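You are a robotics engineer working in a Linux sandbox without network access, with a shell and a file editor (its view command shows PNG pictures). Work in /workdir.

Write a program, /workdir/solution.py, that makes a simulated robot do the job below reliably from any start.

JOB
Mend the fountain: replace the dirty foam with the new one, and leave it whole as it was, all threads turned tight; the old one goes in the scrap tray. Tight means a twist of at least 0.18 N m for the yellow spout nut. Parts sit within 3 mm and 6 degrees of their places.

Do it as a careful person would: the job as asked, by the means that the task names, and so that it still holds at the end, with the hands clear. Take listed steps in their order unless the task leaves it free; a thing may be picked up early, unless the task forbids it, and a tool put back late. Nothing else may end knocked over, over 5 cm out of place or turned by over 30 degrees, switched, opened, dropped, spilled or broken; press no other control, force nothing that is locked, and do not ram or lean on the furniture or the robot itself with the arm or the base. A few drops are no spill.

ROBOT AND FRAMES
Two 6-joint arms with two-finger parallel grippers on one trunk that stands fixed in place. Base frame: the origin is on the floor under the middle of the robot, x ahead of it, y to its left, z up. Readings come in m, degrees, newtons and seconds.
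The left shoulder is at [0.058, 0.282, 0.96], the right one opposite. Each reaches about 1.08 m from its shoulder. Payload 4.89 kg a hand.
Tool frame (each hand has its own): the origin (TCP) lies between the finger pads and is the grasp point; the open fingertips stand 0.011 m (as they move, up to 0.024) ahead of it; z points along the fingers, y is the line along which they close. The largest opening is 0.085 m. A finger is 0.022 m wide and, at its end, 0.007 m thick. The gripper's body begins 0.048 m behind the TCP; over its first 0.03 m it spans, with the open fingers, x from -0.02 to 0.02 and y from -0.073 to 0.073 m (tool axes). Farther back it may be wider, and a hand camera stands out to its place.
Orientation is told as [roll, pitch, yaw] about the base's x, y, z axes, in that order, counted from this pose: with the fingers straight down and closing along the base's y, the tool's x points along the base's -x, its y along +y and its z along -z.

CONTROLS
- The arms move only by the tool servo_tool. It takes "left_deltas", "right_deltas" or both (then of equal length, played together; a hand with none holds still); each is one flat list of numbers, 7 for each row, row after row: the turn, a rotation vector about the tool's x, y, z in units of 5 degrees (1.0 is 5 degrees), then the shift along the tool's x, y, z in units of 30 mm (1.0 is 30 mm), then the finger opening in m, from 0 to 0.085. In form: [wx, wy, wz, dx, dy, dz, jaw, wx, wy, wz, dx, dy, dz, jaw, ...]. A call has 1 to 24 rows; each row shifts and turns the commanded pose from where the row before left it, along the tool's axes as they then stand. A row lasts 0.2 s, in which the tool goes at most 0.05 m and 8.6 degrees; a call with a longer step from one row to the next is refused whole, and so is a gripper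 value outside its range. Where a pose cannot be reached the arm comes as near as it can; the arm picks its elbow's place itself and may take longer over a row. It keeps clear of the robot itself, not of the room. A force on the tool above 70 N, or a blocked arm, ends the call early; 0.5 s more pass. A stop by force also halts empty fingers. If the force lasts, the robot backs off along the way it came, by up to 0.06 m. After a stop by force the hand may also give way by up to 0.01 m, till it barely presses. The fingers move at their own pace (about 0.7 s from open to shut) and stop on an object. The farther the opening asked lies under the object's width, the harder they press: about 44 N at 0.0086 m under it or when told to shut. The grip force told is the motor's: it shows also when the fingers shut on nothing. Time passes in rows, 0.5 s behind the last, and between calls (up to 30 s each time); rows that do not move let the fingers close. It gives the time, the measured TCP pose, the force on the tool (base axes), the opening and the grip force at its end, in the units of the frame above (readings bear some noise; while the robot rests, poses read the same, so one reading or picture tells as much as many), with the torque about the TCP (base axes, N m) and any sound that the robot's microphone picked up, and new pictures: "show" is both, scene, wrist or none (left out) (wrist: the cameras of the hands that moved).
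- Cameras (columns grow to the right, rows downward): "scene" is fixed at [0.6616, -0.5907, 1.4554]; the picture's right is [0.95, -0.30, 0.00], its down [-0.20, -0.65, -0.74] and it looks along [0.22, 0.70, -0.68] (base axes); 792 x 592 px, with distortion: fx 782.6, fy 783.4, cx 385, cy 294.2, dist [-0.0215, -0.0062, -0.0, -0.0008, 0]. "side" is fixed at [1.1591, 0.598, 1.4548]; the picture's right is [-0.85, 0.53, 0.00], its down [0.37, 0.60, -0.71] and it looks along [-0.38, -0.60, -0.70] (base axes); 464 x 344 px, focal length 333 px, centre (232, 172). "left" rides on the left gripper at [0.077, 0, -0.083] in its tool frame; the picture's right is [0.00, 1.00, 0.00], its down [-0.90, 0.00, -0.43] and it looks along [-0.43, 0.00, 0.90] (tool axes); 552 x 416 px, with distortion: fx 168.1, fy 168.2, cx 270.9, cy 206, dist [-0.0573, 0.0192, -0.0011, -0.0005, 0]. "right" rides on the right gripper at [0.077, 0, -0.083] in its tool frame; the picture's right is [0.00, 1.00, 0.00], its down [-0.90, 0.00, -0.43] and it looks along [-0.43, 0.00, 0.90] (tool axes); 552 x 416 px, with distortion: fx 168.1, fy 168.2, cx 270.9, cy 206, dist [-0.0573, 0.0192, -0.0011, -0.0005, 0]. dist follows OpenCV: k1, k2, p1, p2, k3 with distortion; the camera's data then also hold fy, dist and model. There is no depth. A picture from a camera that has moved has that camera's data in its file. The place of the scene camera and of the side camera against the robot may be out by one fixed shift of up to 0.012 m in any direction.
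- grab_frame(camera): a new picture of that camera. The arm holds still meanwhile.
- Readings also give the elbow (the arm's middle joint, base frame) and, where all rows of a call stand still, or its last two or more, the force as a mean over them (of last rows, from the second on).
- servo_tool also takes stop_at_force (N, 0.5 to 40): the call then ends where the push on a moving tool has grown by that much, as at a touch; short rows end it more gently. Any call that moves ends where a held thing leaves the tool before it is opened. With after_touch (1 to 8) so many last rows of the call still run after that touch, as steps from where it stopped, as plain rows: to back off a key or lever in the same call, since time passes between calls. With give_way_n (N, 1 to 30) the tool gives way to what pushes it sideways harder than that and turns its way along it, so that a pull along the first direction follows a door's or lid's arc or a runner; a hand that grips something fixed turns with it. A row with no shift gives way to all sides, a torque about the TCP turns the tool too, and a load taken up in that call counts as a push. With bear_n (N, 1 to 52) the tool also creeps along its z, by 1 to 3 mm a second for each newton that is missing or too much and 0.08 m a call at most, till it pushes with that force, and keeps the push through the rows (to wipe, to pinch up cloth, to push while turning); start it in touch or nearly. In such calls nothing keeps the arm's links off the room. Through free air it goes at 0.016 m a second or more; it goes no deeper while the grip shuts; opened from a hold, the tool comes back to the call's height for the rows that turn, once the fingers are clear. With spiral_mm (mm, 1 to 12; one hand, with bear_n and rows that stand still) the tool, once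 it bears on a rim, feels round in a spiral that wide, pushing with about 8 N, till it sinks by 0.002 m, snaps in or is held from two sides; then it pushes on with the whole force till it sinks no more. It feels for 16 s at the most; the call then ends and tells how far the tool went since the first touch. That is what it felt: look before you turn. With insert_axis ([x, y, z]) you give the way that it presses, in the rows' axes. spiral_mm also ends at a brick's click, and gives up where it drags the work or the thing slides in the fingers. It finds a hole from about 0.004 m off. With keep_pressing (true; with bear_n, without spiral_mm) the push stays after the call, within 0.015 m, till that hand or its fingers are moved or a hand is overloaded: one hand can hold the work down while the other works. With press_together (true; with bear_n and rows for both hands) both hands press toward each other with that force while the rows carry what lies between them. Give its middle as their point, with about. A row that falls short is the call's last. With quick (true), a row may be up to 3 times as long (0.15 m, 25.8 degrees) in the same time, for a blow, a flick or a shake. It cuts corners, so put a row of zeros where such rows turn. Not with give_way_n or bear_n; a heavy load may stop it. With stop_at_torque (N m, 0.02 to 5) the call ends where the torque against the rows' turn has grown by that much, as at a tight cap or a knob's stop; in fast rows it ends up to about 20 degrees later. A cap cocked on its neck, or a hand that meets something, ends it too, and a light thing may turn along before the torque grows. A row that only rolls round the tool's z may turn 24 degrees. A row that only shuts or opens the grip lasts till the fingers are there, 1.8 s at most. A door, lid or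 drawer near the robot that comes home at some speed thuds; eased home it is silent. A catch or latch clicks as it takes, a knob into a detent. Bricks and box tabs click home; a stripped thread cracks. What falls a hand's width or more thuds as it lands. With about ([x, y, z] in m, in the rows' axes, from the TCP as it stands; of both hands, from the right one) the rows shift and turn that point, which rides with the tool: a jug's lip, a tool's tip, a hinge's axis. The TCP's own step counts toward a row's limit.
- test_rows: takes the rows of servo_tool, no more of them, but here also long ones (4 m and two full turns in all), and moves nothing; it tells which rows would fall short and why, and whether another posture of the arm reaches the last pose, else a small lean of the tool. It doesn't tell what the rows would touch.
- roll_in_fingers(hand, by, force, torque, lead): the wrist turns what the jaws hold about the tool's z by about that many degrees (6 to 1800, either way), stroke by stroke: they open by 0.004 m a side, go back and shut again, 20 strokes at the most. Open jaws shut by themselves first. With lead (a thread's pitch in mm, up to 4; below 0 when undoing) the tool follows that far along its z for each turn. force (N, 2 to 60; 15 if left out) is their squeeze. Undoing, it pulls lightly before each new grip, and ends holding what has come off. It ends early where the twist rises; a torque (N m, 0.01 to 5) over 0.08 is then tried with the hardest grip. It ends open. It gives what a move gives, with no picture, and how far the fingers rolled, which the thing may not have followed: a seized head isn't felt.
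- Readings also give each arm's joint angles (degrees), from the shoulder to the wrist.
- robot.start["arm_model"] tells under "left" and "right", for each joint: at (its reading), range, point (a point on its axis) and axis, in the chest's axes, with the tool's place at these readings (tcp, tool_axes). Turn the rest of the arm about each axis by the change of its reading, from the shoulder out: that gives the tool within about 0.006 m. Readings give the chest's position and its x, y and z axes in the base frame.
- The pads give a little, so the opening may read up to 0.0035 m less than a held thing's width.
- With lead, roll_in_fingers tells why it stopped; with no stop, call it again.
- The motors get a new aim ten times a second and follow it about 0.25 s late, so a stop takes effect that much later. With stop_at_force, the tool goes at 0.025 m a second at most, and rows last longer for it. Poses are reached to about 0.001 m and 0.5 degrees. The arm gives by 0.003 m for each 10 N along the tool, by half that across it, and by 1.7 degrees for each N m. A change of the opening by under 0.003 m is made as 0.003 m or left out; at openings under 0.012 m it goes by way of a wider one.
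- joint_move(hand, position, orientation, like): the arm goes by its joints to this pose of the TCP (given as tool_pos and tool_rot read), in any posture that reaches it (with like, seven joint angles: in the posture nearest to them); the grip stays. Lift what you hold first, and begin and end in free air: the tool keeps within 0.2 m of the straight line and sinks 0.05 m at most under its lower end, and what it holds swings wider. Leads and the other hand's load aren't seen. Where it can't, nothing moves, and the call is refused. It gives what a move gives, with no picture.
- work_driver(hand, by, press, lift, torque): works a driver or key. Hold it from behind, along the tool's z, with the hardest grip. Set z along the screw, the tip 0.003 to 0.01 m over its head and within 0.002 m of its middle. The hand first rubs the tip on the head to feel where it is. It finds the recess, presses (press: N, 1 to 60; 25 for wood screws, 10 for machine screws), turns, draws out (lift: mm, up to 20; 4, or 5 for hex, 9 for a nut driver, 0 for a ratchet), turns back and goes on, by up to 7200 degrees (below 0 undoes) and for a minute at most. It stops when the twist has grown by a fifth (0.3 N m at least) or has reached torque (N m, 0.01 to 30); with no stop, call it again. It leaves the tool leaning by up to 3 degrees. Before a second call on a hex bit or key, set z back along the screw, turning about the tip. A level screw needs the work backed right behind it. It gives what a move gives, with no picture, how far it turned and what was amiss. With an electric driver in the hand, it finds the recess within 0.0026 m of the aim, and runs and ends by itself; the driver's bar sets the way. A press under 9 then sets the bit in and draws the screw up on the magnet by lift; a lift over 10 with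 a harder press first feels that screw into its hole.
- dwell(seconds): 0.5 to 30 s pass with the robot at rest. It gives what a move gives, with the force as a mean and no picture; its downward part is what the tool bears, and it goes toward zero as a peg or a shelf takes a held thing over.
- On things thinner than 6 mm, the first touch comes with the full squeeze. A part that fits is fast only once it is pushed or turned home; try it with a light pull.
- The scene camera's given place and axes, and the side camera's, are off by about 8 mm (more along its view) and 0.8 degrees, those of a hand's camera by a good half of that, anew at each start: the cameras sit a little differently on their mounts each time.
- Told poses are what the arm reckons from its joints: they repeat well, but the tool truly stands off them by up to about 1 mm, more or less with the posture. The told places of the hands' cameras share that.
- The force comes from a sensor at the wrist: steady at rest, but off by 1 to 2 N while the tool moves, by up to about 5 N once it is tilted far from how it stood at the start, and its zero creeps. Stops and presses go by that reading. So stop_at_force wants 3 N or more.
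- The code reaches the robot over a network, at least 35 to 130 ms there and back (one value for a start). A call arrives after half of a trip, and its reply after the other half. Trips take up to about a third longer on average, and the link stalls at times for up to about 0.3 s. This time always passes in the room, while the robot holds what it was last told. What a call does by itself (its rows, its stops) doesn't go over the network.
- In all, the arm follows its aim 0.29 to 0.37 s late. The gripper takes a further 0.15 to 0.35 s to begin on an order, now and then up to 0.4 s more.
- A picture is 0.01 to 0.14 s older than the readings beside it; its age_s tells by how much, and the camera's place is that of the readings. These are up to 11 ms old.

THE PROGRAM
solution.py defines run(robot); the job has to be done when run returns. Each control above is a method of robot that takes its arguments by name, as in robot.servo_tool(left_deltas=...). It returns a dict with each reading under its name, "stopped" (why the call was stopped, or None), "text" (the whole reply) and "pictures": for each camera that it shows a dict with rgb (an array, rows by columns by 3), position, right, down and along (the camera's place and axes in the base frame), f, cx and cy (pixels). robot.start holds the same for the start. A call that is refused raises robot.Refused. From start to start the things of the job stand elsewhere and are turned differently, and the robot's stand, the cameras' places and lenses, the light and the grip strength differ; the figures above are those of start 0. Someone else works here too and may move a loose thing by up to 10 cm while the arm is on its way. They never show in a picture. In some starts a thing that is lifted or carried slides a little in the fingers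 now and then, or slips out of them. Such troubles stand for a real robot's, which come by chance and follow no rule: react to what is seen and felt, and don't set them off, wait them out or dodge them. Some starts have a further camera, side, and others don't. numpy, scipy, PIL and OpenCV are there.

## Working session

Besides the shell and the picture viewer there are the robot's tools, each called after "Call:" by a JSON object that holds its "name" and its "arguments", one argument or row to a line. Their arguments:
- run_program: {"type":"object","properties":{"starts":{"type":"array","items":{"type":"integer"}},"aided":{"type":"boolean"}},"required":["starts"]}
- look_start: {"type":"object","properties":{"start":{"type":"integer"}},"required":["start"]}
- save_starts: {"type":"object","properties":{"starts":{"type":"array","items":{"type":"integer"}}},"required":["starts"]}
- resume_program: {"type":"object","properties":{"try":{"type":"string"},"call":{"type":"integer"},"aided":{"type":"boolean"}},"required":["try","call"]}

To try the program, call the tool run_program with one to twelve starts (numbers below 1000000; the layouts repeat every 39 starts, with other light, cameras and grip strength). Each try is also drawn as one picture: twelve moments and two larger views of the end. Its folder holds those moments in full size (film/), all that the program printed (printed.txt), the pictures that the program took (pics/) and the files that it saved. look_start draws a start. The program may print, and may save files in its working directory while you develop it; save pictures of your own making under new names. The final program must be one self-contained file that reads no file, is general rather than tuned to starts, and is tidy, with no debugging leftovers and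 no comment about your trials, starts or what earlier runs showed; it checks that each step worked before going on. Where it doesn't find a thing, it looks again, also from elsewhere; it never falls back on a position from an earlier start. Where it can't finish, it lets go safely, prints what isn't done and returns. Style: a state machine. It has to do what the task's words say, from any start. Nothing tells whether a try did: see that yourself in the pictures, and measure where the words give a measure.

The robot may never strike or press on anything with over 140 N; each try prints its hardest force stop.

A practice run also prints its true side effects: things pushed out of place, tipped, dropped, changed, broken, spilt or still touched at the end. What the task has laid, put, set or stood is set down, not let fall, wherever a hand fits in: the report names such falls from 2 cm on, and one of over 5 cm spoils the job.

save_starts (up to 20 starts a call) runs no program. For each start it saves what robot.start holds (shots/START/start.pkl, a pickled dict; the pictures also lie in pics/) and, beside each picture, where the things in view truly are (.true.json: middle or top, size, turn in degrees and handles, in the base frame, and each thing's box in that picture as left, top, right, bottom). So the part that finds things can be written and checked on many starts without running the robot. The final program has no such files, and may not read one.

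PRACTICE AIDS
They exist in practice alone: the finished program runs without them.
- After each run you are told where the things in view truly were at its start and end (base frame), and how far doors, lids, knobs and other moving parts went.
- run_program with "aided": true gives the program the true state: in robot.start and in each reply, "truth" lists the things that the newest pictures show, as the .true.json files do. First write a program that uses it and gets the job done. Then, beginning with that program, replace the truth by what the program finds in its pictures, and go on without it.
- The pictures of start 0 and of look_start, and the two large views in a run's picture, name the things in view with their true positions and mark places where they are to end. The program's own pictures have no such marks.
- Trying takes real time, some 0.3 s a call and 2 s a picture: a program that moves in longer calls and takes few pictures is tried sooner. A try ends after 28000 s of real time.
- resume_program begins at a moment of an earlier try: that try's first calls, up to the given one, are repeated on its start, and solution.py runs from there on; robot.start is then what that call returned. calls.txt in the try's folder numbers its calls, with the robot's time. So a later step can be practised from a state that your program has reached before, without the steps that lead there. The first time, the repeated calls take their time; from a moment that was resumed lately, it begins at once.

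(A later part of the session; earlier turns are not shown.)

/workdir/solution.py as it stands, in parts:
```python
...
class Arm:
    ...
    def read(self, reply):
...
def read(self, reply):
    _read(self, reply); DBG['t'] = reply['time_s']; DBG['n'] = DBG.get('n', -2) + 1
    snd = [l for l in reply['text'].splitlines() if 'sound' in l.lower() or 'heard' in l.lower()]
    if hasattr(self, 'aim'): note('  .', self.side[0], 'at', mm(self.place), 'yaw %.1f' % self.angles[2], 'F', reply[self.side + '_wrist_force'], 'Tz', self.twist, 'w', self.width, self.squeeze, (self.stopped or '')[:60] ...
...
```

Call:
{"name": "run_program", "arguments": {
  "starts": [31,32,33,34,35,36,37,38,1,2,5,13],
  "aided": true
}}

```text
start 31: the program ran to its end; ended at 287 s after 160 calls; force stops 0; side effects: fountain old foam was dropped, not set down; picture: runs/018_start31/film.png
truly, at the start (base frame, m): dog fountain bowl middle [0.819, 0.211, 0.806], turned -107.0 degrees; new foam middle [0.851, 0.025, 0.754], turned -65.0 degrees; white strainer cage middle [0.819, 0.211, 0.787], turned -107.0 degrees; black carbon cartridge middle [0.819, 0.211, 0.816], turned -107.0 degrees; cream drinking dish middle [0.819, 0.211, 0.842], turned -107.0 degrees; yellow spout nut middle [0.819, 0.211, 0.872], turned -107.0 degrees; dirty foam middle [0.819, 0.211, 0.784], turned -107.0 degrees; scrap tray top [0.915, -0.16, 0.744], turned -90.0 degrees
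truly, at the end (base frame, m): dog fountain bowl middle [0.819, 0.21, 0.806], turned -107.0 degrees; new foam middle [0.851, 0.025, 0.754], turned -65.0 degrees; white strainer cage middle [0.888, 0.455, 0.757], turned -82.0 degrees; black carbon cartridge middle [0.752, 0.576, 0.751], turned -71.0 degrees; cream drinking dish middle [0.774, 0.42, 0.755], turned -85.0 degrees; yellow spout nut middle [0.724, 0.313, 0.755], turned 170.0 degrees; dirty foam middle [0.84, 0.164, 0.763], turned 161.0 degrees; scrap tray top [0.915, -0.16, 0.744], turned -90.0 degrees; leaflet middle [1.079, 0.194, 0.873], turned -80.0 degrees; scrap tray middle [0.915, -0.16, 0.75], turned -90.0 degrees
spout nut table [-46.0, -92.0, -5.0] 90
dish table [4.0, -0.0, -0.0] 0
cartridge table [27.0, 21.0, -0.0] 0
cage table [-17.0, -25.0, -0.0] 0
dirty foam bowl [21.2, -47.7, 8.0] 178

start 32: the program ran to its end; ended at 305 s after 165 calls; force stops 0; side effects: fountain spout on the floor; fountain old foam was dropped, not set down; picture: runs/018_start32/film.png
truly, at the start (base frame, m): dog fountain bowl middle [0.792, 0.166, 0.806], turned -150.0 degrees; new foam middle [0.745, -0.074, 0.754], turned 100.0 degrees; white strainer cage middle [0.792, 0.166, 0.787], turned -150.0 degrees; black carbon cartridge middle [0.792, 0.166, 0.816], turned -150.0 degrees; cream drinking dish middle [0.792, 0.166, 0.842], turned -150.0 degrees; yellow spout nut middle [0.792, 0.166, 0.872], turned -150.0 degrees; dirty foam middle [0.792, 0.166, 0.784], turned -150.0 degrees; scrap tray top [0.915, -0.21, 0.744], turned -90.0 degrees
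truly, at the end (base frame, m): dog fountain bowl middle [0.792, 0.166, 0.806], turned -150.0 degrees; new foam middle [0.745, -0.074, 0.754], turned 100.0 degrees; white strainer cage middle [0.817, 0.486, 0.757], turned 142.0 degrees; black carbon cartridge middle [0.721, 0.528, 0.751], turned -116.0 degrees; cream drinking dish middle [0.754, 0.371, 0.755], turned -131.0 degrees; yellow spout nut middle [0.611, 0.775, 0.015], turned -51.0 degrees; dirty foam middle [0.777, 0.117, 0.772], turned 127.0 degrees; scrap tray top [0.915, -0.21, 0.744], turned -90.0 degrees; leaflet middle [1.104, 0.214, 0.873], turned -98.0 degrees; scrap tray middle [0.915, -0.21, 0.75], turned -90.0 degrees
spout nut table [-129.0, 415.0, -740.2] 90
dish table [14.0, 11.0, -0.2] 0
cartridge table [11.0, 18.0, -0.2] 0
cage table [-13.0, -9.0, -0.2] 180
dirty foam bowl [-15.3, -49.6, 2.8] 145

start 33: the program ran to its end; ended at 861 s after 540 calls; force stops 0; side effects: none; picture: runs/018_start33/film.png
truly, at the start (base frame, m): dog fountain bowl middle [0.914, 0.221, 0.806], turned -147.0 degrees; new foam middle [0.889, 0.024, 0.754], turned -170.0 degrees; white strainer cage middle [0.914, 0.221, 0.787], turned -147.0 degrees; black carbon cartridge middle [0.914, 0.221, 0.816], turned -147.0 degrees; cream drinking dish middle [0.914, 0.221, 0.842], turned -147.0 degrees; yellow spout nut middle [0.914, 0.221, 0.872], turned -147.0 degrees; dirty foam middle [0.914, 0.221, 0.784], turned -147.0 degrees; scrap tray top [0.965, -0.11, 0.744], turned -90.0 degrees
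truly, at the end (base frame, m): dog fountain bowl middle [0.913, 0.221, 0.806], turned -148.0 degrees; new foam middle [0.889, 0.024, 0.754], turned -170.0 degrees; white strainer cage middle [0.95, 0.501, 0.757], turned 72.0 degrees; black carbon cartridge middle [1.117, 0.438, 0.751], turned -2.0 degrees; cream drinking dish middle [0.814, 0.465, 0.755], turned -126.0 degrees; yellow spout nut middle [0.925, 0.412, 0.755], turned -104.0 degrees; dirty foam middle [0.768, 0.076, 0.754], turned 16.0 degrees; scrap tray top [0.965, -0.11, 0.744], turned -90.0 degrees
spout nut table [65.0, -8.0, -4.4] 90
dish table [-1.0, 15.0, 0.6] 0
cartridge bowl [203.9, 216.9, 0.6] 0
216 park: the left arm falls short
cage table [-0.0, -9.0, 0.6] 180
dirty foam table [-34.0, -3.0, 0.6] 0
dirty foam table [39.0, -3.0, 0.6] 0
dirty foam table [27.0, 27.0, 0.6] 0
dirty foam table [-26.0, -24.0, 0.6] 0
432 park: the right arm falls short
dirty foam table [-5.0, -8.0, 0.6] 0
447 pick: the dirty foam has been moved
472 park: the right arm falls short
dirty foam table [-15.0, -13.0, 0.6] 0
dirty foam table [-5.0, -8.0, 0.6] 0
528 park: the right arm falls short
dirty foam table [-22.0, 24.0, 0.6] 0
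dirty foam table [-41.0, 5.0, 0.6] 0
577 park: the right arm falls short
dirty foam table [-27.0, -10.0, 0.6] 0
dirty foam table [-1.0, -16.0, 0.6] 0
dirty foam table [5.0, 29.0, 0.6] 0
dirty foam table [8.0, 31.0, 0.6] 0
dirty foam table [-12.0, -31.0, 0.6] 0
dirty foam table [-6.0, 11.0, 0.6] 0
dirty foam table [-4.0, -1.0, 0.6] 0
774 lift: the dirty foam is not in the fingers as it was
dirty foam table [7.0, -25.0, 0.6] 0
837 park: the right arm stopped: stopped in row 11 (right hand): the held thing left the tool; the commanded pose is now the measured one
837 Not done: the new foam is not in place; the cage is not in place; the cartridge is not in place; the dish is not in place; the spout nut is not in place; the dirty foam is not in the tray; the spout nut is not tight

start 34: the program ran to its end; ended at 153 s after 81 calls; force stops 0; side effects: none; picture: runs/018_start34/film.png
truly, at the start (base frame, m): dog fountain bowl middle [0.827, 0.141, 0.806], turned -102.0 degrees; new foam middle [0.807, -0.122, 0.754], turned 3.0 degrees; white strainer cage middle [0.827, 0.141, 0.787], turned -102.0 degrees; cream drinking dish middle [0.827, 0.141, 0.842], turned -102.0 degrees; yellow spout nut middle [0.827, 0.141, 0.872], turned -102.0 degrees; dirty foam middle [0.827, 0.141, 0.784], turned -102.0 degrees; scrap tray top [0.915, -0.26, 0.744], turned -90.0 degrees; scrap tray middle [0.915, -0.26, 0.75], turned -90.0 degrees
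truly, at the end (base frame, m): dog fountain bowl middle [0.827, 0.141, 0.806], turned -101.0 degrees; new foam middle [0.807, -0.122, 0.754], turned 3.0 degrees; white strainer cage middle [0.827, 0.141, 0.787], turned -101.0 degrees; black carbon cartridge middle [0.827, 0.141, 0.816], turned -101.0 degrees; cream drinking dish middle [0.827, 0.141, 0.842], turned -101.0 degrees; yellow spout nut middle [0.787, 0.143, 0.849], turned 62.0 degrees; dirty foam middle [0.827, 0.141, 0.784], turned -101.0 degrees; scrap tray top [0.915, -0.26, 0.744], turned -90.0 degrees; leaflet middle [1.144, -0.025, 0.873], turned -105.0 degrees
spout nut bowl [-39.3, 3.1, 87.3] 78

start 35: the program ran to its end; ended at 207 s after 110 calls; force stops 0; side effects: none; picture: runs/018_start35/film.png
truly, at the start (base frame, m): dog fountain bowl middle [0.816, 0.212, 0.806], turned -27.0 degrees; new foam middle [0.905, -0.003, 0.754], turned 90.0 degrees; white strainer cage middle [0.816, 0.212, 0.787], turned -27.0 degrees; black carbon cartridge middle [0.816, 0.212, 0.816], turned -27.0 degrees; cream drinking dish middle [0.816, 0.212, 0.842], turned -27.0 degrees; yellow spout nut middle [0.816, 0.212, 0.872], turned -27.0 degrees; dirty foam middle [0.816, 0.212, 0.784], turned -27.0 degrees; scrap tray top [0.915, -0.16, 0.744], turned -90.0 degrees
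truly, at the end (base frame, m): dog fountain bowl middle [0.816, 0.212, 0.806], turned -27.0 degrees; new foam middle [0.905, -0.003, 0.754], turned 90.0 degrees; white strainer cage middle [0.816, 0.212, 0.787], turned -27.0 degrees; black carbon cartridge middle [0.757, 0.223, 0.775], turned -153.0 degrees; cream drinking dish middle [0.808, 0.524, 0.755], turned -8.0 degrees; yellow spout nut middle [0.773, 0.393, 0.755], turned 100.0 degrees; dirty foam middle [0.816, 0.212, 0.784], turned -27.0 degrees; scrap tray top [0.915, -0.16, 0.744], turned -90.0 degrees
spout nut table [3.0, -27.0, -0.3] 0
dish table [38.0, 14.0, -0.3] 0
cartridge bowl [-57.9, 10.0, 0.7] 120

start 36: the program ran to its end; ended at 205 s after 113 calls; force stops 0; side effects: none; picture: runs/018_start36/film.png
truly, at the start (base frame, m): dog fountain bowl middle [0.835, 0.006, 0.806], turned -111.0 degrees; new foam middle [0.731, -0.204, 0.754], turned -87.0 degrees; white strainer cage middle [0.835, 0.006, 0.787], turned -111.0 degrees; black carbon cartridge middle [0.835, 0.006, 0.816], turned -111.0 degrees; cream drinking dish middle [0.835, 0.006, 0.842], turned -111.0 degrees; yellow spout nut middle [0.835, 0.006, 0.872], turned -111.0 degrees; dirty foam middle [0.835, 0.006, 0.784], turned -111.0 degrees; scrap tray top [0.915, -0.26, 0.744], turned -90.0 degrees
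truly, at the end (base frame, m): dog fountain bowl middle [0.835, 0.006, 0.806], turned -111.0 degrees; new foam middle [0.731, -0.204, 0.754], turned -87.0 degrees; white strainer cage middle [0.835, 0.006, 0.787], turned -118.0 degrees; black carbon cartridge middle [0.816, -0.046, 0.777], turned -135.0 degrees; cream drinking dish middle [0.877, 0.274, 0.755], turned -99.0 degrees; yellow spout nut middle [0.757, 0.189, 0.755], turned 5.0 degrees; dirty foam middle [0.835, 0.006, 0.784], turned -111.0 degrees; scrap tray top [0.915, -0.26, 0.744], turned -90.0 degrees; scrap tray middle [0.915, -0.26, 0.75], turned -90.0 degrees; leaflet middle [1.107, 0.117, 0.873], turned -90.0 degrees
spout nut table [-28.0, -21.0, 0.0] 0
dish table [17.0, 34.0, 0.0] 0
cartridge bowl [-20.0, -52.1, 6.0] 41

start 37: the program ran to its end; ended at 285 s after 158 calls; force stops 0; side effects: fountain old foam was dropped, not set down; picture: runs/018_start37/film.png
truly, at the start (base frame, m): dog fountain bowl middle [0.855, 0.152, 0.806], turned -151.0 degrees; new foam middle [0.809, -0.033, 0.754], turned -121.0 degrees; white strainer cage middle [0.855, 0.152, 0.787], turned -151.0 degrees; black carbon cartridge middle [0.855, 0.152, 0.816], turned -151.0 degrees; cream drinking dish middle [0.855, 0.152, 0.842], turned -151.0 degrees; yellow spout nut middle [0.855, 0.152, 0.872], turned -151.0 degrees; dirty foam middle [0.855, 0.152, 0.784], turned -151.0 degrees; scrap tray top [0.965, -0.11, 0.744], turned -90.0 degrees
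truly, at the end (base frame, m): dog fountain bowl middle [0.855, 0.152, 0.806], turned -151.0 degrees; new foam middle [0.809, -0.033, 0.754], turned -121.0 degrees; white strainer cage middle [0.927, 0.407, 0.757], turned -119.0 degrees; black carbon cartridge middle [0.786, 0.444, 0.751], turned -120.0 degrees; cream drinking dish middle [0.826, 0.323, 0.755], turned -137.0 degrees; yellow spout nut middle [0.923, 0.282, 0.754], turned -124.0 degrees; dirty foam middle [0.847, 0.202, 0.762], turned -126.0 degrees; scrap tray top [0.965, -0.11, 0.744], turned -90.0 degrees; leaflet middle [1.155, 0.168, 0.873], turned -93.0 degrees; scrap tray middle [0.965, -0.11, 0.75], turned -90.0 degrees
spout nut table [123.0, -63.0, -7.2] 126
dish table [26.0, -22.0, -0.2] 0
cartridge table [31.0, -6.0, -0.2] 0
cage table [22.0, -43.0, -0.2] 0
259 lift: the dirty foam sticks on the pipe
dirty foam bowl [-7.5, 49.8, 7.8] 0

start 38: the program ran to its end; ended at 234 s after 126 calls; force stops 0; side effects: none; picture: runs/018_start38/film.png
truly, at the start (base frame, m): dog fountain bowl middle [0.845, 0.148, 0.806], turned -67.0 degrees; new foam middle [0.723, -0.045, 0.754], turned 3.0 degrees; white strainer cage middle [0.845, 0.148, 0.787], turned -67.0 degrees; cream drinking dish middle [0.845, 0.148, 0.842], turned -67.0 degrees; yellow spout nut middle [0.845, 0.148, 0.872], turned -67.0 degrees; dirty foam middle [0.845, 0.148, 0.784], turned -67.0 degrees; scrap tray top [0.915, -0.11, 0.744], turned -90.0 degrees
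truly, at the end (base frame, m): dog fountain bowl middle [0.845, 0.148, 0.806], turned -67.0 degrees; new foam middle [0.723, -0.045, 0.754], turned 3.0 degrees; white strainer cage middle [0.896, 0.144, 0.779], turned -67.0 degrees; black carbon cartridge middle [0.912, 0.311, 0.751], turned -45.0 degrees; cream drinking dish middle [0.8, 0.453, 0.755], turned -50.0 degrees; yellow spout nut middle [0.79, 0.339, 0.755], turned 58.0 degrees; dirty foam middle [0.844, 0.147, 0.784], turned -65.0 degrees; scrap tray top [0.915, -0.11, 0.744], turned -90.0 degrees; scrap tray middle [0.915, -0.11, 0.75], turned -90.0 degrees; leaflet middle [1.156, 0.322, 0.873], turned -86.0 degrees
spout nut table [-10.0, -6.0, -0.0] 0
dish table [-15.0, 3.0, -0.0] 0
cartridge table [22.0, -19.0, -0.0] 0
cage bowl [50.1, -3.8, 11.0] 19

start 1: the program ran to its end; ended at 208 s after 110 calls; force stops 0; side effects: none; picture: runs/018_start1/film.png
truly, at the start (base frame, m): dog fountain bowl middle [0.867, 0.287, 0.806], turned -136.0 degrees; new foam middle [0.707, -0.005, 0.754], turned -157.0 degrees; white strainer cage middle [0.867, 0.287, 0.787], turned -136.0 degrees; black carbon cartridge middle [0.867, 0.287, 0.816], turned -136.0 degrees; cream drinking dish middle [0.867, 0.287, 0.842], turned -136.0 degrees; yellow spout nut middle [0.867, 0.287, 0.872], turned -136.0 degrees; dirty foam middle [0.867, 0.287, 0.784], turned -136.0 degrees; scrap tray top [0.813, 0.061, 0.744], turned -1.0 degrees; scrap tray middle [0.813, 0.061, 0.75], turned -1.0 degrees
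truly, at the end (base frame, m): dog fountain bowl middle [0.867, 0.287, 0.806], turned -136.0 degrees; new foam middle [0.707, -0.005, 0.754], turned -157.0 degrees; white strainer cage middle [0.867, 0.287, 0.787], turned -136.0 degrees; black carbon cartridge middle [0.887, 0.233, 0.775], turned -177.0 degrees; cream drinking dish middle [0.942, 0.464, 0.755], turned -115.0 degrees; yellow spout nut middle [0.784, 0.513, 0.755], turned 7.0 degrees; dirty foam middle [0.867, 0.287, 0.784], turned -136.0 degrees; scrap tray top [0.813, 0.061, 0.744], turned -1.0 degrees; scrap tray middle [0.813, 0.061, 0.75], turned -1.0 degrees; leaflet middle [1.172, 0.312, 0.873], turned -85.0 degrees
spout nut table [-31.0, 18.0, -0.7] 0
dish table [37.0, -16.0, -0.7] 0
cartridge bowl [20.0, -54.2, 2.3] 130

start 2: the program ran to its end; ended at 151 s after 79 calls; force stops 0; side effects: none; picture: runs/018_start2/film.png
truly, at the start (base frame, m): dog fountain bowl middle [0.853, 0.164, 0.806], turned -89.0 degrees; new foam middle [0.822, -0.038, 0.754], turned 33.0 degrees; white strainer cage middle [0.853, 0.164, 0.787], turned -89.0 degrees; black carbon cartridge middle [0.853, 0.164, 0.816], turned -89.0 degrees; cream drinking dish middle [0.853, 0.164, 0.842], turned -89.0 degrees; yellow spout nut middle [0.853, 0.164, 0.872], turned -89.0 degrees; dirty foam middle [0.853, 0.164, 0.784], turned -89.0 degrees; scrap tray top [0.965, -0.11, 0.744], turned -90.0 degrees
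truly, at the end (base frame, m): dog fountain bowl middle [0.853, 0.164, 0.806], turned -89.0 degrees; new foam middle [0.822, -0.038, 0.754], turned 33.0 degrees; white strainer cage middle [0.853, 0.164, 0.787], turned -89.0 degrees; black carbon cartridge middle [0.853, 0.164, 0.816], turned -89.0 degrees; cream drinking dish middle [0.853, 0.164, 0.842], turned -89.0 degrees; yellow spout nut middle [0.815, 0.18, 0.852], turned 24.0 degrees; dirty foam middle [0.853, 0.164, 0.784], turned -89.0 degrees; scrap tray top [0.965, -0.11, 0.744], turned -90.0 degrees; scrap tray middle [0.965, -0.11, 0.75], turned -90.0 degrees; leaflet middle [1.18, 0.27, 0.873], turned -74.0 degrees
spout nut bowl [-37.8, 16.1, 88.0] 29

start 5: the program ran to its end; ended at 175 s after 94 calls; force stops 0; side effects: none; picture: runs/018_start5/film.png
truly, at the start (base frame, m): dog fountain bowl middle [0.887, 0.234, 0.806], turned -88.0 degrees; new foam middle [0.85, 0.011, 0.754], turned 49.0 degrees; white strainer cage middle [0.887, 0.234, 0.787], turned -88.0 degrees; black carbon cartridge middle [0.887, 0.234, 0.816], turned -88.0 degrees; cream drinking dish middle [0.887, 0.234, 0.842], turned -88.0 degrees; yellow spout nut middle [0.887, 0.234, 0.872], turned -88.0 degrees; dirty foam middle [0.887, 0.234, 0.784], turned -88.0 degrees; scrap tray top [0.915, -0.11, 0.744], turned -90.0 degrees
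truly, at the end (base frame, m): dog fountain bowl middle [0.887, 0.234, 0.806], turned -88.0 degrees; new foam middle [0.85, 0.011, 0.754], turned 49.0 degrees; white strainer cage middle [0.887, 0.235, 0.787], turned -88.0 degrees; black carbon cartridge middle [0.887, 0.235, 0.816], turned -88.0 degrees; cream drinking dish middle [0.88, 0.23, 0.877], turned -88.0 degrees; yellow spout nut middle [0.826, 0.44, 0.755], turned 28.0 degrees; dirty foam middle [0.887, 0.234, 0.784], turned -88.0 degrees; scrap tray top [0.915, -0.11, 0.744], turned -90.0 degrees; leaflet middle [1.127, 0.27, 0.873], turned -85.0 degrees; scrap tray middle [0.915, -0.11, 0.75], turned -90.0 degrees
spout nut table [-4.0, 5.0, 0.0] 0
dish bowl [-9.2, -8.7, 72.0] 42

start 13: the program ran to its end; ended at 149 s after 78 calls; force stops 0; side effects: none; picture: runs/018_start13/film.png
truly, at the start (base frame, m): dog fountain bowl middle [0.812, 0.238, 0.806], turned -34.0 degrees; new foam middle [0.701, -0.047, 0.754], turned 127.0 degrees; white strainer cage middle [0.812, 0.238, 0.787], turned -34.0 degrees; black carbon cartridge middle [0.812, 0.238, 0.816], turned -34.0 degrees; cream drinking dish middle [0.812, 0.238, 0.842], turned -34.0 degrees; yellow spout nut middle [0.812, 0.238, 0.872], turned -34.0 degrees; dirty foam middle [0.812, 0.238, 0.784], turned -34.0 degrees; scrap tray top [0.811, 0.008, 0.744], turned 8.0 degrees; scrap tray middle [0.811, 0.008, 0.75], turned 8.0 degrees
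truly, at the end (base frame, m): dog fountain bowl middle [0.812, 0.238, 0.806], turned -34.0 degrees; new foam middle [0.701, -0.047, 0.754], turned 127.0 degrees; white strainer cage middle [0.812, 0.238, 0.787], turned -34.0 degrees; black carbon cartridge middle [0.812, 0.238, 0.816], turned -34.0 degrees; cream drinking dish middle [0.812, 0.238, 0.842], turned -34.0 degrees; yellow spout nut middle [0.831, 0.207, 0.848], turned 8.0 degrees; dirty foam middle [0.811, 0.238, 0.784], turned -34.0 degrees; scrap tray top [0.811, 0.008, 0.744], turned 8.0 degrees; scrap tray middle [0.811, 0.008, 0.75], turned 8.0 degrees; leaflet middle [1.148, 0.286, 0.873], turned -105.0 degrees
spout nut bowl [19.1, -30.6, 82.9] 134
```

```bash
cd /workdir && cat build.sh && ./build.sh final && wc -l solution.py dev/p/*.py && python3 -c "import ast;ast.parse(open('solution.py').read())" && ls
```

```text
#!/bin/bash
cd /workdir; cat dev/p/[1-9]_*.py > dev/final.py
if [ "$1" = final ]; then cp dev/final.py solution.py; else cat dev/final.py dev/debug.py > solution.py; fi
python -c "import ast;ast.parse(open('solution.py').read())" && wc -l solution.py
1068 solution.py
 1068 solution.py
   84 dev/p/1_head.py
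  270 dev/p/2_vision.py
  192 dev/p/3_arm.py
  522 dev/p/4_job.py
 2136 total
build.sh
dev
pics
runs
shots
solution.py
start0
tmp
```

```bash
cd /workdir && cat dev/p/1_head.py dev/p/2_vision.py
```

```text
"""Replace the foam of a dog fountain.

One arm unscrews the spout nut, lifts the parts off the fountain's pipe and sets
them on free spots of the table; then it threads them back over the new foam and
tightens the nut. The other arm helps where the first does not reach. Everything
is found with the hand cameras. `Job` is the state machine: each state is a
method that returns the next one.
"""
import copy
import math
from dataclasses import dataclass

import cv2
import numpy as np
from scipy.spatial.transform import Rotation

# ------------------------------------------------------------------- the things

UP = np.array([0.0, 0.0, 1.0])
TABLE = 0.74        # height of the table's top
PIPE_TOP = 0.132    # this and the other heights count from the table
SHOULDER = 0.117    # where the pipe narrows to its threaded stud
THREAD = 0.008      # how far the nut travels on its thread
PITCH = 0.0013
TIGHT = 0.30        # N m; well over the twist asked, well under what turns the bowl
LEAN = 32.0         # degrees; keeps the palm off the pipe and the camera over it


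@dataclass(frozen=True)
class Thing:
    """A thing of the job. A place is always that of the middle of its foot."""
    name: str
    colour: str
    rims: tuple                 # (radius, height) of the circles that make its outline
    height: float
    shade: tuple = (-9.0, 9.0)  # its log brightness against the table's
    seat: float = 0.0           # height of its foot in the whole fountain
    grasp: float = 0.0          # height of the grip over its foot
    width: float = 0.0          # its width there
    lean: float = LEAN          # of the hand that takes it
    soft: bool = False

    @property
    def radius(self):
        return max(self.rims)[0]


FOAM_RIMS = ((0.0219, 0.0), (0.0219, 0.028))
BOWL = Thing("bowl", "teal", ((0.077, 0.0), (0.0898, 0.0543)), 0.055)
TRAY = Thing("scrap tray", "grey", ((0.055, 0.02),), 0.02)
OLD_FOAM = Thing("dirty foam", "brown", FOAM_RIMS, 0.028,
                 seat=0.030, grasp=0.021, width=0.044, soft=True)
NEW_FOAM = Thing("new foam", "blue", FOAM_RIMS, 0.028,
                 seat=0.030, grasp=0.021, width=0.044, soft=True)
CAGE = Thing("cage", "grey", ((0.0277, 0.0), (0.0277, 0.035)), 0.035, shade=(-0.15, 9.0),
             seat=0.030, grasp=0.025, width=0.055)
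CARTRIDGE = Thing("cartridge", "grey", ((0.0259, 0.0), (0.0259, 0.022)), 0.022,
                  shade=(-9.0, -0.15), seat=0.065, grasp=0.021, width=0.051)
DISH = Thing("dish", "grey", ((0.0579, 0.0142),), 0.030, shade=(-0.15, 9.0),
             seat=0.087, grasp=0.030, width=0.030)
NUT = Thing("spout nut", "yellow", ((0.0151, 0.0), (0.0151, 0.0162), (0.0048, 0.030)), 0.030,
            seat=0.117, grasp=0.0185, width=0.030, lean=0.0)
WORN = [OLD_FOAM, CAGE, CARTRIDGE, DISH, NUT]
MENDED = [NEW_FOAM, CAGE, CARTRIDGE, DISH, NUT]


class Setback(Exception):
    """A step did not work as planned; the job goes on in the state `then`, or takes stock."""

    def __init__(self, text, then=None):
        super().__init__(text)
        self.then = then


def gap(a, b):
    """Level distance between two points."""
    return math.hypot(a[0] - b[0], a[1] - b[1])


def heading(degrees):
    """Level unit vector of that azimuth."""
    return np.array([math.cos(math.radians(degrees)), math.sin(math.radians(degrees)), 0.0])


# ----------------------------------------------------------------------- vision

# ln(red / green) and ln(blue / green), both counted from the table's.
COLOURS = {"table": (0.0, 0.0), "teal": (-0.17, 0.23), "blue": (-0.48, 0.46),
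           "yellow": (0.27, -0.7), "grey": (0.1, 0.15), "brown": (0.23, -0.09)}
CIRCLE = np.array([heading(a) for a in range(360)])
NORMALS = CIRCLE[::4, :2]


def level_grid(xs, ys, z):
    return np.stack(np.meshgrid(xs, ys, [z], indexing="ij"), -1)[:, :, 0]


MAP_CELL = 0.005
TABLE_GRID = level_grid(np.arange(0.5, 1.2, MAP_CELL), np.arange(-0.6, 0.8, MAP_CELL), TABLE)


def likeness(colour, name):
    """How much nearer the colours are to the named one than to any other, 0 to 1."""
    away = {key: np.hypot(colour[..., 0] - a, colour[..., 1] - b)
            for key, (a, b) in COLOURS.items()}
    own = away.pop(name)
    other = np.min(list(away.values()), 0)
    return np.clip(0.5 + (other - own) / (other + own + 1e-6), 0, 1)


def outline(thing):
    """Points about a round thing's foot whose hull is its outline."""
    return np.vstack([CIRCLE * r + UP * h for r, h in thing.rims])


def fingertip(width):
    """How far the fingertips stand ahead of the TCP at an opening."""
    return math.sqrt(0.0572 ** 2 - (width / 2 - 0.0049) ** 2) - 0.0321


def hand_blocks(width):
    """Corners, in the tool frame, of convex blocks that cover the gripper."""
    tip, half = fingertip(width), width / 2
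    one_side = [
        [(0.011, half, tip), (0.011, half + 0.008, tip),
         (0.011, half, tip - 0.04), (0.012, half + 0.014, tip - 0.04)],
        [(0.014, half, tip - 0.038), (0.014, half + 0.026, tip - 0.036),
         (0.014, half + 0.034, tip - 0.052), (0.02, 0.073, -0.08), (0.02, 0.01, -0.08)],
        [(0.02, half - 0.003, tip - 0.044), (0.02, half + 0.014, tip - 0.042),
         (0.02, 0.03, -0.08), (0.02, 0.004, -0.08)],
        [(0.013, 0.0, -0.05), (0.013, 0.03, -0.05), (0.028, 0.04, -0.07),
         (0.05, 0.12, -0.085), (0.05, 0.0, -0.085)]]
    return [np.array([(sx * x, sy * y, z) for x, y, z in block for sx in (-1, 1)])
            for block in one_side for sy in (-1, 1)]


class View:
    """A picture of a hand camera, with its colours balanced and the hand masked out."""

    def __init__(self, picture, pos, rot, width, mount):
        self.lens = picture
        self.rgb = picture["rgb"].astype(np.float32)
        self.told_eye = np.array(picture["position"])
        self.told_axes = np.array([picture["right"], picture["down"], picture["along"]]).T
        self.set_mount(mount)
        self.clear = np.ones(self.rgb.shape[:2], np.uint8)
        self.clear[[0, -1]] = self.clear[:, [0, -1]] = 0
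        for block in hand_blocks(width):
            self.hide(pos + np.vstack([block, (block[:, None] + block).reshape(-1, 3) / 2]) @ rot.T)
        red, green, blue = np.moveaxis(cv2.GaussianBlur(self.rgb, (0, 0), 0.7) + 4, -1, 0)
        self.colour = np.log(np.stack([red / green, blue / green, (red + green + blue) / 3], -1))
        colour, seen = self.colours_at(TABLE_GRID)
        greenish = seen & (colour[..., 0] < -0.02) & (colour[..., 1] < -0.08) & (colour[..., 2] > 3.8)
        if greenish.any():
            self.colour -= np.median(colour[greenish], 0)

    def set_mount(self, mount):
        """Correct the camera's told place by a shift and a turn in its own axes."""
        self.eye = self.told_eye + self.told_axes @ mount[:3]
        self.axes = self.told_axes @ Rotation.from_rotvec(mount[3:]).as_matrix()
        return self

    def hide(self, points):
        hull = cv2.convexHull(self.project(points).round().astype(np.int32))
        cv2.fillConvexPoly(self.clear, hull, 0)
        cv2.polylines(self.clear, [hull], True, 0, 4)

    def without(self, points):
        """The same view with the hull of these points masked out too."""
        view = copy.copy(self)
        view.clear = self.clear.copy()
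        view.hide(points)
        return view

    def project(self, points):
        lens = self.lens
        local = (points - self.eye) @ self.axes
        depth = np.maximum(local[..., 2], 1e-3)
        x, y = local[..., 0] / depth, local[..., 1] / depth
        k1, k2, p1, p2, k3 = lens.get("dist", np.zeros(5))
        r = np.minimum(x * x + y * y, 6.0)
        gain = 1 + r * (k1 + r * (k2 + r * k3))
        u = lens["cx"] + lens["f"] * (x * gain + 2 * p1 * x * y + p2 * (r + 2 * x * x))
        v = lens["cy"] + lens.get("fy", lens["f"]) * (y * gain + 2 * p2 * x * y + p1 * (r + 2 * y * y))
        return np.clip(np.stack([u, v], -1), -3000, 3000)

    @staticmethod
    def sample(image, pixels):
        """The image's values at a two-dimensional array of pixels."""
        return cv2.remap(image, pixels.astype(np.float32), None, cv2.INTER_LINEAR)

    def sees(self, pixels):
        return self.sample(self.clear, pixels) > 0

    def colours_at(self, grid):
        pixels = self.project(grid)
        return self.sample(self.colour, pixels), self.sees(pixels)

    def edges(self, points, colour, reach):
        """Where a colour ends near the outline of the points, along each of the NORMALS.

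        Returns the outline's points (as indices), the edge's pixels, which edges
        were found, and which parts of the outline are in sight.
        """
        pixels = self.project(points)
        index = np.argmax(pixels @ NORMALS.T, 0)
        steps = np.arange(-reach - 2, reach + 2.01, 0.25)
        rays = pixels[index][:, None] + steps[:, None] * NORMALS[:, None]
        like = likeness(self.sample(self.colour, rays), colour)
        fall = like[:, :-16] - like[:, 16:]
        best = np.argmax(fall + like[:, 5:-11] - like[:, 11:-5], 1)
        edge = pixels[index] + steps[best + 8, None] * NORMALS
        seen = self.sees(np.stack([edge, pixels[index]], 1)).all(1)
        found = seen & (fall[np.arange(len(best)), best] > 0.4)
        if found.any():
            edge += self.edge_shift(edge, found)[:, None] * NORMALS
        return index, edge, found, seen

    def edge_shift(self, edge, found):
        """Shift to where half of the background shows, whatever the light on the thing."""
        steps = np.arange(-4, 4.01, 0.25)
        rgb = self.sample(self.rgb, edge[:, None] + steps[:, None] * NORMALS[:, None])
        inner, outer = steps <= -2.5, steps >= 2.5
        own = np.median(rgb[found][:, inner].mean(1), 0) + 1e-3
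        own /= np.linalg.norm(own)
        ground = rgb[:, outer].mean(1)
        ground -= np.outer(ground @ own, own)
        share = np.einsum("nsc,nc->ns", rgb, ground) / ((ground ** 2).sum(1)[:, None] + 1e-6)
        base = share[:, inner].mean(1, keepdims=True)
        share = np.clip((share - base) / np.maximum(1 - base, 0.2), 0, 1)
        return (0.5 - share[:, np.abs(steps) <= 2.5]).sum(1) * 0.25


def fit(model, guess, spread, reaches=(10, 5, 3, 2)):
    """Fit outlines to edges; model(x) lists (view, points, colour).

    Returns x and the share of the outlines in sight that lies on an edge.
    """
    guess, weight = np.array(guess, float), np.array(spread, float) ** -2
    x = guess.copy()

    def misses(x, edges):
        return np.concatenate([((view.project(points[index]) - edge) * NORMALS).sum(1)[found]
                               for (view, points, _), (index, edge, found, _) in zip(model(x), edges)])

    for reach in reaches:
        edges = [view.edges(points, colour, reach) for view, points, colour in model(x)]
        if sum(found.sum() for _, _, found, _ in edges) < 10:
            return guess, 0.0
        for _ in range(4):
            miss = misses(x, edges)
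            slope = np.stack([misses(x + d, edges) - miss for d in np.eye(len(x)) * 1e-5], 1) / 1e-5
            trust = 4 / (1 + (miss / max(0.35, 2 * np.median(np.abs(miss)))) ** 2) ** 2
            x -= np.linalg.solve(slope.T @ (slope * trust[:, None]) + np.diag(weight),
                                 slope.T @ (trust * miss) + weight * (x - guess))
    in_sight = sum(seen.sum() for _, _, _, seen in edges)
    return x, (np.abs(misses(x, edges)) < 1.0).sum() / max(in_sight, 30 * len(edges))


def measure(view, thing, place, spread=(0.01, 0.01, 1e-5), points=None):
    """The exact place of an upright round thing that is about there, and how well it fits."""
    points = outline(thing) if points is None else points
    return fit(lambda x: [(view, x + points, thing.colour)], place, spread)


def patches(view, thing, around, span):
    """Places near `around` that show the thing's colour in its shape and size, with scores."""
    radius, top = max(thing.rims)
    level = around[2] + np.mean([h for _, h in thing.rims])
    cell = radius / 14 * (view.eye[2] - level) / (view.eye[2] - around[2] - top)
    steps = np.arange(-span - 22 * cell, span + 22 * cell, cell)
    grid = level_grid(around[0] + steps, around[1] + steps, level)
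    colour, seen = view.colours_at(grid)
    in_shade = (colour[..., 2] > thing.shade[0]) & (colour[..., 2] < thing.shade[1])
    own, ground = likeness(colour, thing.colour) * in_shade, likeness(colour, "table")
    if thing is BOWL:
        own = own + 0.7 * likeness(colour, "grey")      # the dish covers much of it
    else:
        ground = ground + likeness(colour, "teal") + (span < 0.05) * likeness(colour, "grey")
    own, ground = own * seen, ground * seen

    def mean(image, ring):
        return cv2.filter2D(image.astype(np.float32), -1, ring / ring.sum(),
                            borderType=cv2.BORDER_CONSTANT)

    def scores(size):
        inside, outside = (size > 0.5) & (size <= 1), (size > 1) & (size < 1.4)
        seen_in, seen_out = (np.maximum(mean(seen, ring), 0.35) for ring in (inside, outside))
        contrast = mean(own, inside) / seen_in - mean(own, outside) / seen_out
        return (contrast - 0.15 * (2 - seen_in - seen_out)) * (mean(ground, outside) > 0.3 * seen_out)

    u, v = np.mgrid[-28:29, -28:29] / 14
    if thing is TRAY:
        score = np.max([scores(np.maximum(abs(c * u + s * v), abs(c * v - s * u)))
                        for c, s, _ in CIRCLE[:90:9]], 0)
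    else:
        score = scores(np.hypot(u, v))
    peaks = (score > 0.25) & (score == cv2.dilate(score, np.ones((21, 21), np.uint8)))
    found = [(np.array([x, y, around[2]]), s) for (x, y, _), s in zip(grid[peaks], score[peaks])]
    return sorted(found, key=lambda patch: -patch[1])[:3]


def locate(views, thing, around, span):
    """Place of an upright thing within `span` of `around`, at that height; None if not seen."""
    best, best_score = None, 0.72 if thing is TRAY else 0.2
    for view in views:
        for place, score in patches(view, thing, around, span):
            if thing is not TRAY:
                free, match = measure(view, thing, place, (0.01, 0.01, 0.003))
                sized = abs(free[2] - around[2]) < 0.06 * np.linalg.norm(view.eye - free)
                score *= match * sized * (match > (0.35 if thing is BOWL else 0.5))
                place, _ = measure(view, thing, [*free[:2], around[2]])
            if score > best_score and gap(place, around) < span:
                best, best_score = place, score
    return best


def fit_fountain(views, place, mount, place_spread):
    """Fit the place of the whole fountain together with the mount of the views' camera."""
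    shapes = [(outline(thing) + UP * thing.seat, thing.colour) for thing in (BOWL, DISH, NUT)]

    def model(x):
        return [(view, x[:3] + points, colour)
                for view in [copy.copy(view).set_mount(x[3:]) for view in views]
                for points, colour in shapes]

    x, match = fit(model, [*place, *mount], [*place_spread, *[0.003] * 3, *[0.007] * 3],
                   reaches=(12, 8, 5, 3, 2))
    return x[:3], x[3:], match


class TableMap:
    """Which spots of the table were seen bare, and which hold something else."""

    def __init__(self, views, places):
        bare = np.zeros(TABLE_GRID.shape[:2], bool)
        shown = bare.copy()
        for view in views:
            colour, seen = view.colours_at(TABLE_GRID)
            sure = seen & (cv2.blur(likeness(colour, "table") * seen, (3, 3)) > 0.8)
            bare |= sure
            shown |= seen
        for thing, place in places.items():
            bare |= np.hypot(*np.moveaxis(TABLE_GRID - place, -1, 0)[:2]) < 1.45 * thing.radius + 0.015
        bare = cv2.medianBlur(bare.astype(np.uint8), 3)
        self.room = cv2.distanceTransform(np.pad(bare, 1), cv2.DIST_L2, 5)[1:-1, 1:-1] * MAP_CELL
        # What is not table beyond the fountain may stand up, as the leaflet does.
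        beyond = TABLE_GRID[..., 0] > places[BOWL][0]
        self.walls = TABLE_GRID[shown & beyond & (bare == 0)][::3]

    def spots(self, room):
        return TABLE_GRID[::3, ::3][self.room[::3, ::3] > room]
```

```bash
cd /workdir && cat dev/p/3_arm.py
```

```text
# ------------------------------------------------------------------------- arms

FINGERS_DOWN = np.diag([-1.0, 1.0, -1.0])
CARRY = TABLE + PIPE_TOP + 0.022    # height at which a part's foot clears everything
MAX_STRETCH = 0.80                  # from the shoulder to the wrist
MAX_ROLL = 162.0                    # of the last joint; a full stroke is nine flats of the nut


def tool_axes(yaw, lean):
    """A positive lean takes the wrist towards the azimuth `yaw` and the camera over the fingers."""
    return Rotation.from_euler("ZY", [yaw, lean], degrees=True).as_matrix() @ FINGERS_DOWN


def grasp_point(part):
    """The foot of a well held part, in the tool frame."""
    return tool_axes(0, part.lean).T @ (-part.grasp * UP) + 0.008 * UP


class Arm:
    """One arm. Its moves are given for `point`, a point that rides with the tool."""

    def __init__(self, robot, side):
        self.robot, self.side = robot, side
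        self.sign = 1 if side == "left" else -1
        self.base = np.add(robot.start["chest position"], [0.06, 0.42 * self.sign, 0.0])
        self.mount = np.zeros(6)
        self.point = np.zeros(3)
        self.load = None
        self.jaw = 0.085
        self.yaw = 0.0
        self.read(robot.start)
        self.sync()

    def read(self, reply):
        self.pos = np.array(reply[self.side + "_tool_pos"])
        self.angles = reply[self.side + "_tool_rot"]
        self.rot = Rotation.from_euler("xyz", self.angles, degrees=True).as_matrix() @ FINGERS_DOWN
        self.width = reply[self.side + "_width"]
        self.squeeze = reply[self.side + "_finger_force"]
        self.force = np.array(reply[self.side + "_wrist_force"])
        self.twist = reply[self.side + "_ft_torque"][2]
        self.stopped = reply["stopped"]

    def sync(self):
        """Take the measured pose for the commanded one."""
        self.aim, self.axes = self.pos.copy(), self.rot
        self.yaw += (self.angles[2] - self.yaw + 180) % 360 - 180
        self.lean = self.angles[1]

    @property
    def place(self):
        """Where `point` is."""
        return self.pos + self.rot @ self.point

    @property
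    def goal(self):
        """Where `point` was told to be."""
        return self.aim + self.axes @ self.point

    def posture(self, pos, axes):
        """For a TCP pose: the arm's stretch, its azimuth and the wrist's joints."""
        along = axes[:, 2]
        wrist = pos - 0.242 * along
        out = wrist - self.base
        azimuth = math.degrees(math.atan2(out[1], out[0])
                               + self.sign * math.asin(0.134 / max(gap(wrist, self.base), 0.134)))
        across = heading(azimuth + 90)
        link = np.cross(along, across)
        bend = wrist - 0.1 * link / np.linalg.norm(link)
        stretch = math.hypot((bend - self.base) @ heading(azimuth), bend[2] - self.base[2])
        return stretch, azimuth, [wrist] + [bend + self.sign * d * across for d in (0, 0.065, 0.13)]

    def azimuth(self, place):
        """The yaw at which the last joint is in the middle of its range over a place."""
        return self.posture(place, FINGERS_DOWN)[1]

    def body(self, pos, axes, opening):
        """Spheres (x, y, z, radius) that cover the hand and the wrist."""
        tip, half = fingertip(opening), opening / 2
        spheres = [(0, 0, -0.08, 0.034), (0, 0, -0.13, 0.045), (0, 0, -0.18, 0.045),
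                   (0.082, 0, -0.092, 0.022), (-0.045, 0, -0.09, 0.02), (-0.045, 0, -0.12, 0.02)]
        for s in (-1, 1):
            spheres += [(0, s * (half + 0.002), tip - 0.008, 0.011),
                        (0, s * (half + 0.018), tip - 0.045, 0.016), (0, s * 0.055, -0.07, 0.022)]
        return np.array([[*(pos + axes @ sphere[:3]), sphere[3]] for sphere in spheres]
                        + [[*joint, 0.06] for joint in self.posture(pos, axes)[2]])

    def send(self, poses, **options):
        rows, aim, axes = [], self.aim, self.axes
        for pos, rot in poses:
            turn = np.degrees(Rotation.from_matrix(axes.T @ rot).as_rotvec())
            shift = np.round(axes.T @ (pos - aim), 4)   # rows count in tenths of a millimetre
            rows += np.round([*turn / 5, *shift / 0.03, self.jaw], 6).tolist()
            aim, axes = aim + axes @ shift, rot
        self.read(self.robot.servo_tool(**{self.side + "_deltas": rows}, **options))
        self.aim, self.axes = poses[-1]

    def move(self, place=None, yaw=None, lean=None, step=0.035, turn=8.0, **stop):
        """Move `point` in a straight line. Returns False if the given stop ended the move."""
        start = np.array([*self.goal, self.yaw, self.lean])
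        end = np.array([*(self.goal if place is None else place),
                        self.yaw if yaw is None else yaw, self.lean if lean is None else lean])
        change = np.abs(end - start)
        if change[[0, 1, 4]].max() > 1e-6 or np.abs(self.point[:2]).max() > 1e-6:
            turn = min(turn, 8.0)   # only a pure roll may be quicker
        count = math.ceil(max(np.linalg.norm(change[:3]) / step, math.hypot(*change[3:]) / turn, 1))
        path = list(np.linspace(start, end, count + 1)) + ([] if stop else [end])
        if np.allclose(self.axes, tool_axes(self.yaw, self.lean)):
            del path[0]
        poses = [(p[:3] - tool_axes(*p[3:]) @ self.point, tool_axes(*p[3:])) for p in path]
        for first in range(0, len(poses), 24):
            self.send(poses[first:first + 24], **stop)
            self.yaw, self.lean = path[first:first + 24][-1][3:]
            if not self.stopped:
                continue
            if not stop or ("left the tool" in self.stopped and not self.holds(self.load)):
                self.sync()
                raise Setback(f"the {self.side} arm stopped: {self.stopped}")
            self.aim = np.array([*self.aim[:2], self.pos[2]])
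            if "stop_at_torque" in stop:
                self.yaw += (self.angles[2] - self.yaw + 180) % 360 - 180
                self.axes = tool_axes(self.yaw, self.lean)
            return False
        return True

    def go(self, place, yaw=None, lean=None):
        """Move through free air and make good what the arm is off by."""
        yaw, lean = self.yaw if yaw is None else yaw, self.lean if lean is None else lean
        self.move(place, yaw, lean)
        askew = Rotation.from_matrix(self.rot.T @ self.axes).magnitude()
        if np.linalg.norm(self.place - place) > 0.0005 or askew > math.radians(0.4):
            self.sync()
            self.move(place, yaw, lean)
        if np.linalg.norm(self.place - place) > 0.005:
            self.sync()
            raise Setback(f"the {self.side} arm falls short")

    def rise(self):
        if self.goal[2] < CARRY - 0.002:
            self.move([*self.goal[:2], CARRY], step=0.02)

    def hover(self, place, yaw=None, lean=None):
        """Go over a place, above all that stands on the table."""
        self.rise()
        if yaw is not None and abs(yaw - self.yaw) > 200 and max(self.lean, lean or 0) > 5:
            # A leaning wrist would swing out of reach: turn it upright, nearer to the shoulder.
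            out = self.goal - self.base
            near = self.base + out * min(1.0, 0.7 / gap(self.goal, self.base))
            leaning = self.lean
            self.move([*near[:2], CARRY + 0.05], lean=0.0)
            self.move(yaw=yaw)
            lean = leaning if lean is None else lean
        self.go(np.array([*place[:2], max(place[2], CARRY)]), yaw, lean)

    def feel(self, height, gently=False):
        """Go straight up or down to a height. Returns False if something is in the way."""
        return self.move([*self.goal[:2], height], step=0.002 if gently else 0.005,
                         stop_at_force=3.5 if gently else 5.0)

    def ease(self, free_force):
        """Give way to a push from the side; `free_force` is what the wrist reads without one."""
        push = (self.force - free_force) * (1 - UP)
        if np.linalg.norm(push) > 1.0:
            self.move(self.goal + np.clip(0.0002 * push, -0.001, 0.001))

    def grip(self, opening):
        """Set the fingers, and wait until they are there or press on something."""
        self.jaw = opening
        for _ in range(4):
            self.send([(self.aim, self.axes)])
            if self.stopped:
                self.sync()
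            elif abs(self.width - opening) < 0.0025 or self.squeeze > 15:
                break

    def holds(self, part):
        """Whether something like that part is between the fingers."""
        if part is None:
            return False
        return self.squeeze > 0.4 if part.soft else self.width > self.jaw + 0.003

    def look(self):
        picture = self.robot.grab_frame(camera=self.side)["pictures"][self.side]
        return View(picture, self.pos, self.rot, self.width, self.mount)

    def rest(self):
        """Draw the empty hand back, out of the other's way."""
        self.rise()
        self.point = np.zeros(3)
        self.move([0.45, 0.5 * self.sign, 1.05], 0.0, 0.0)
```

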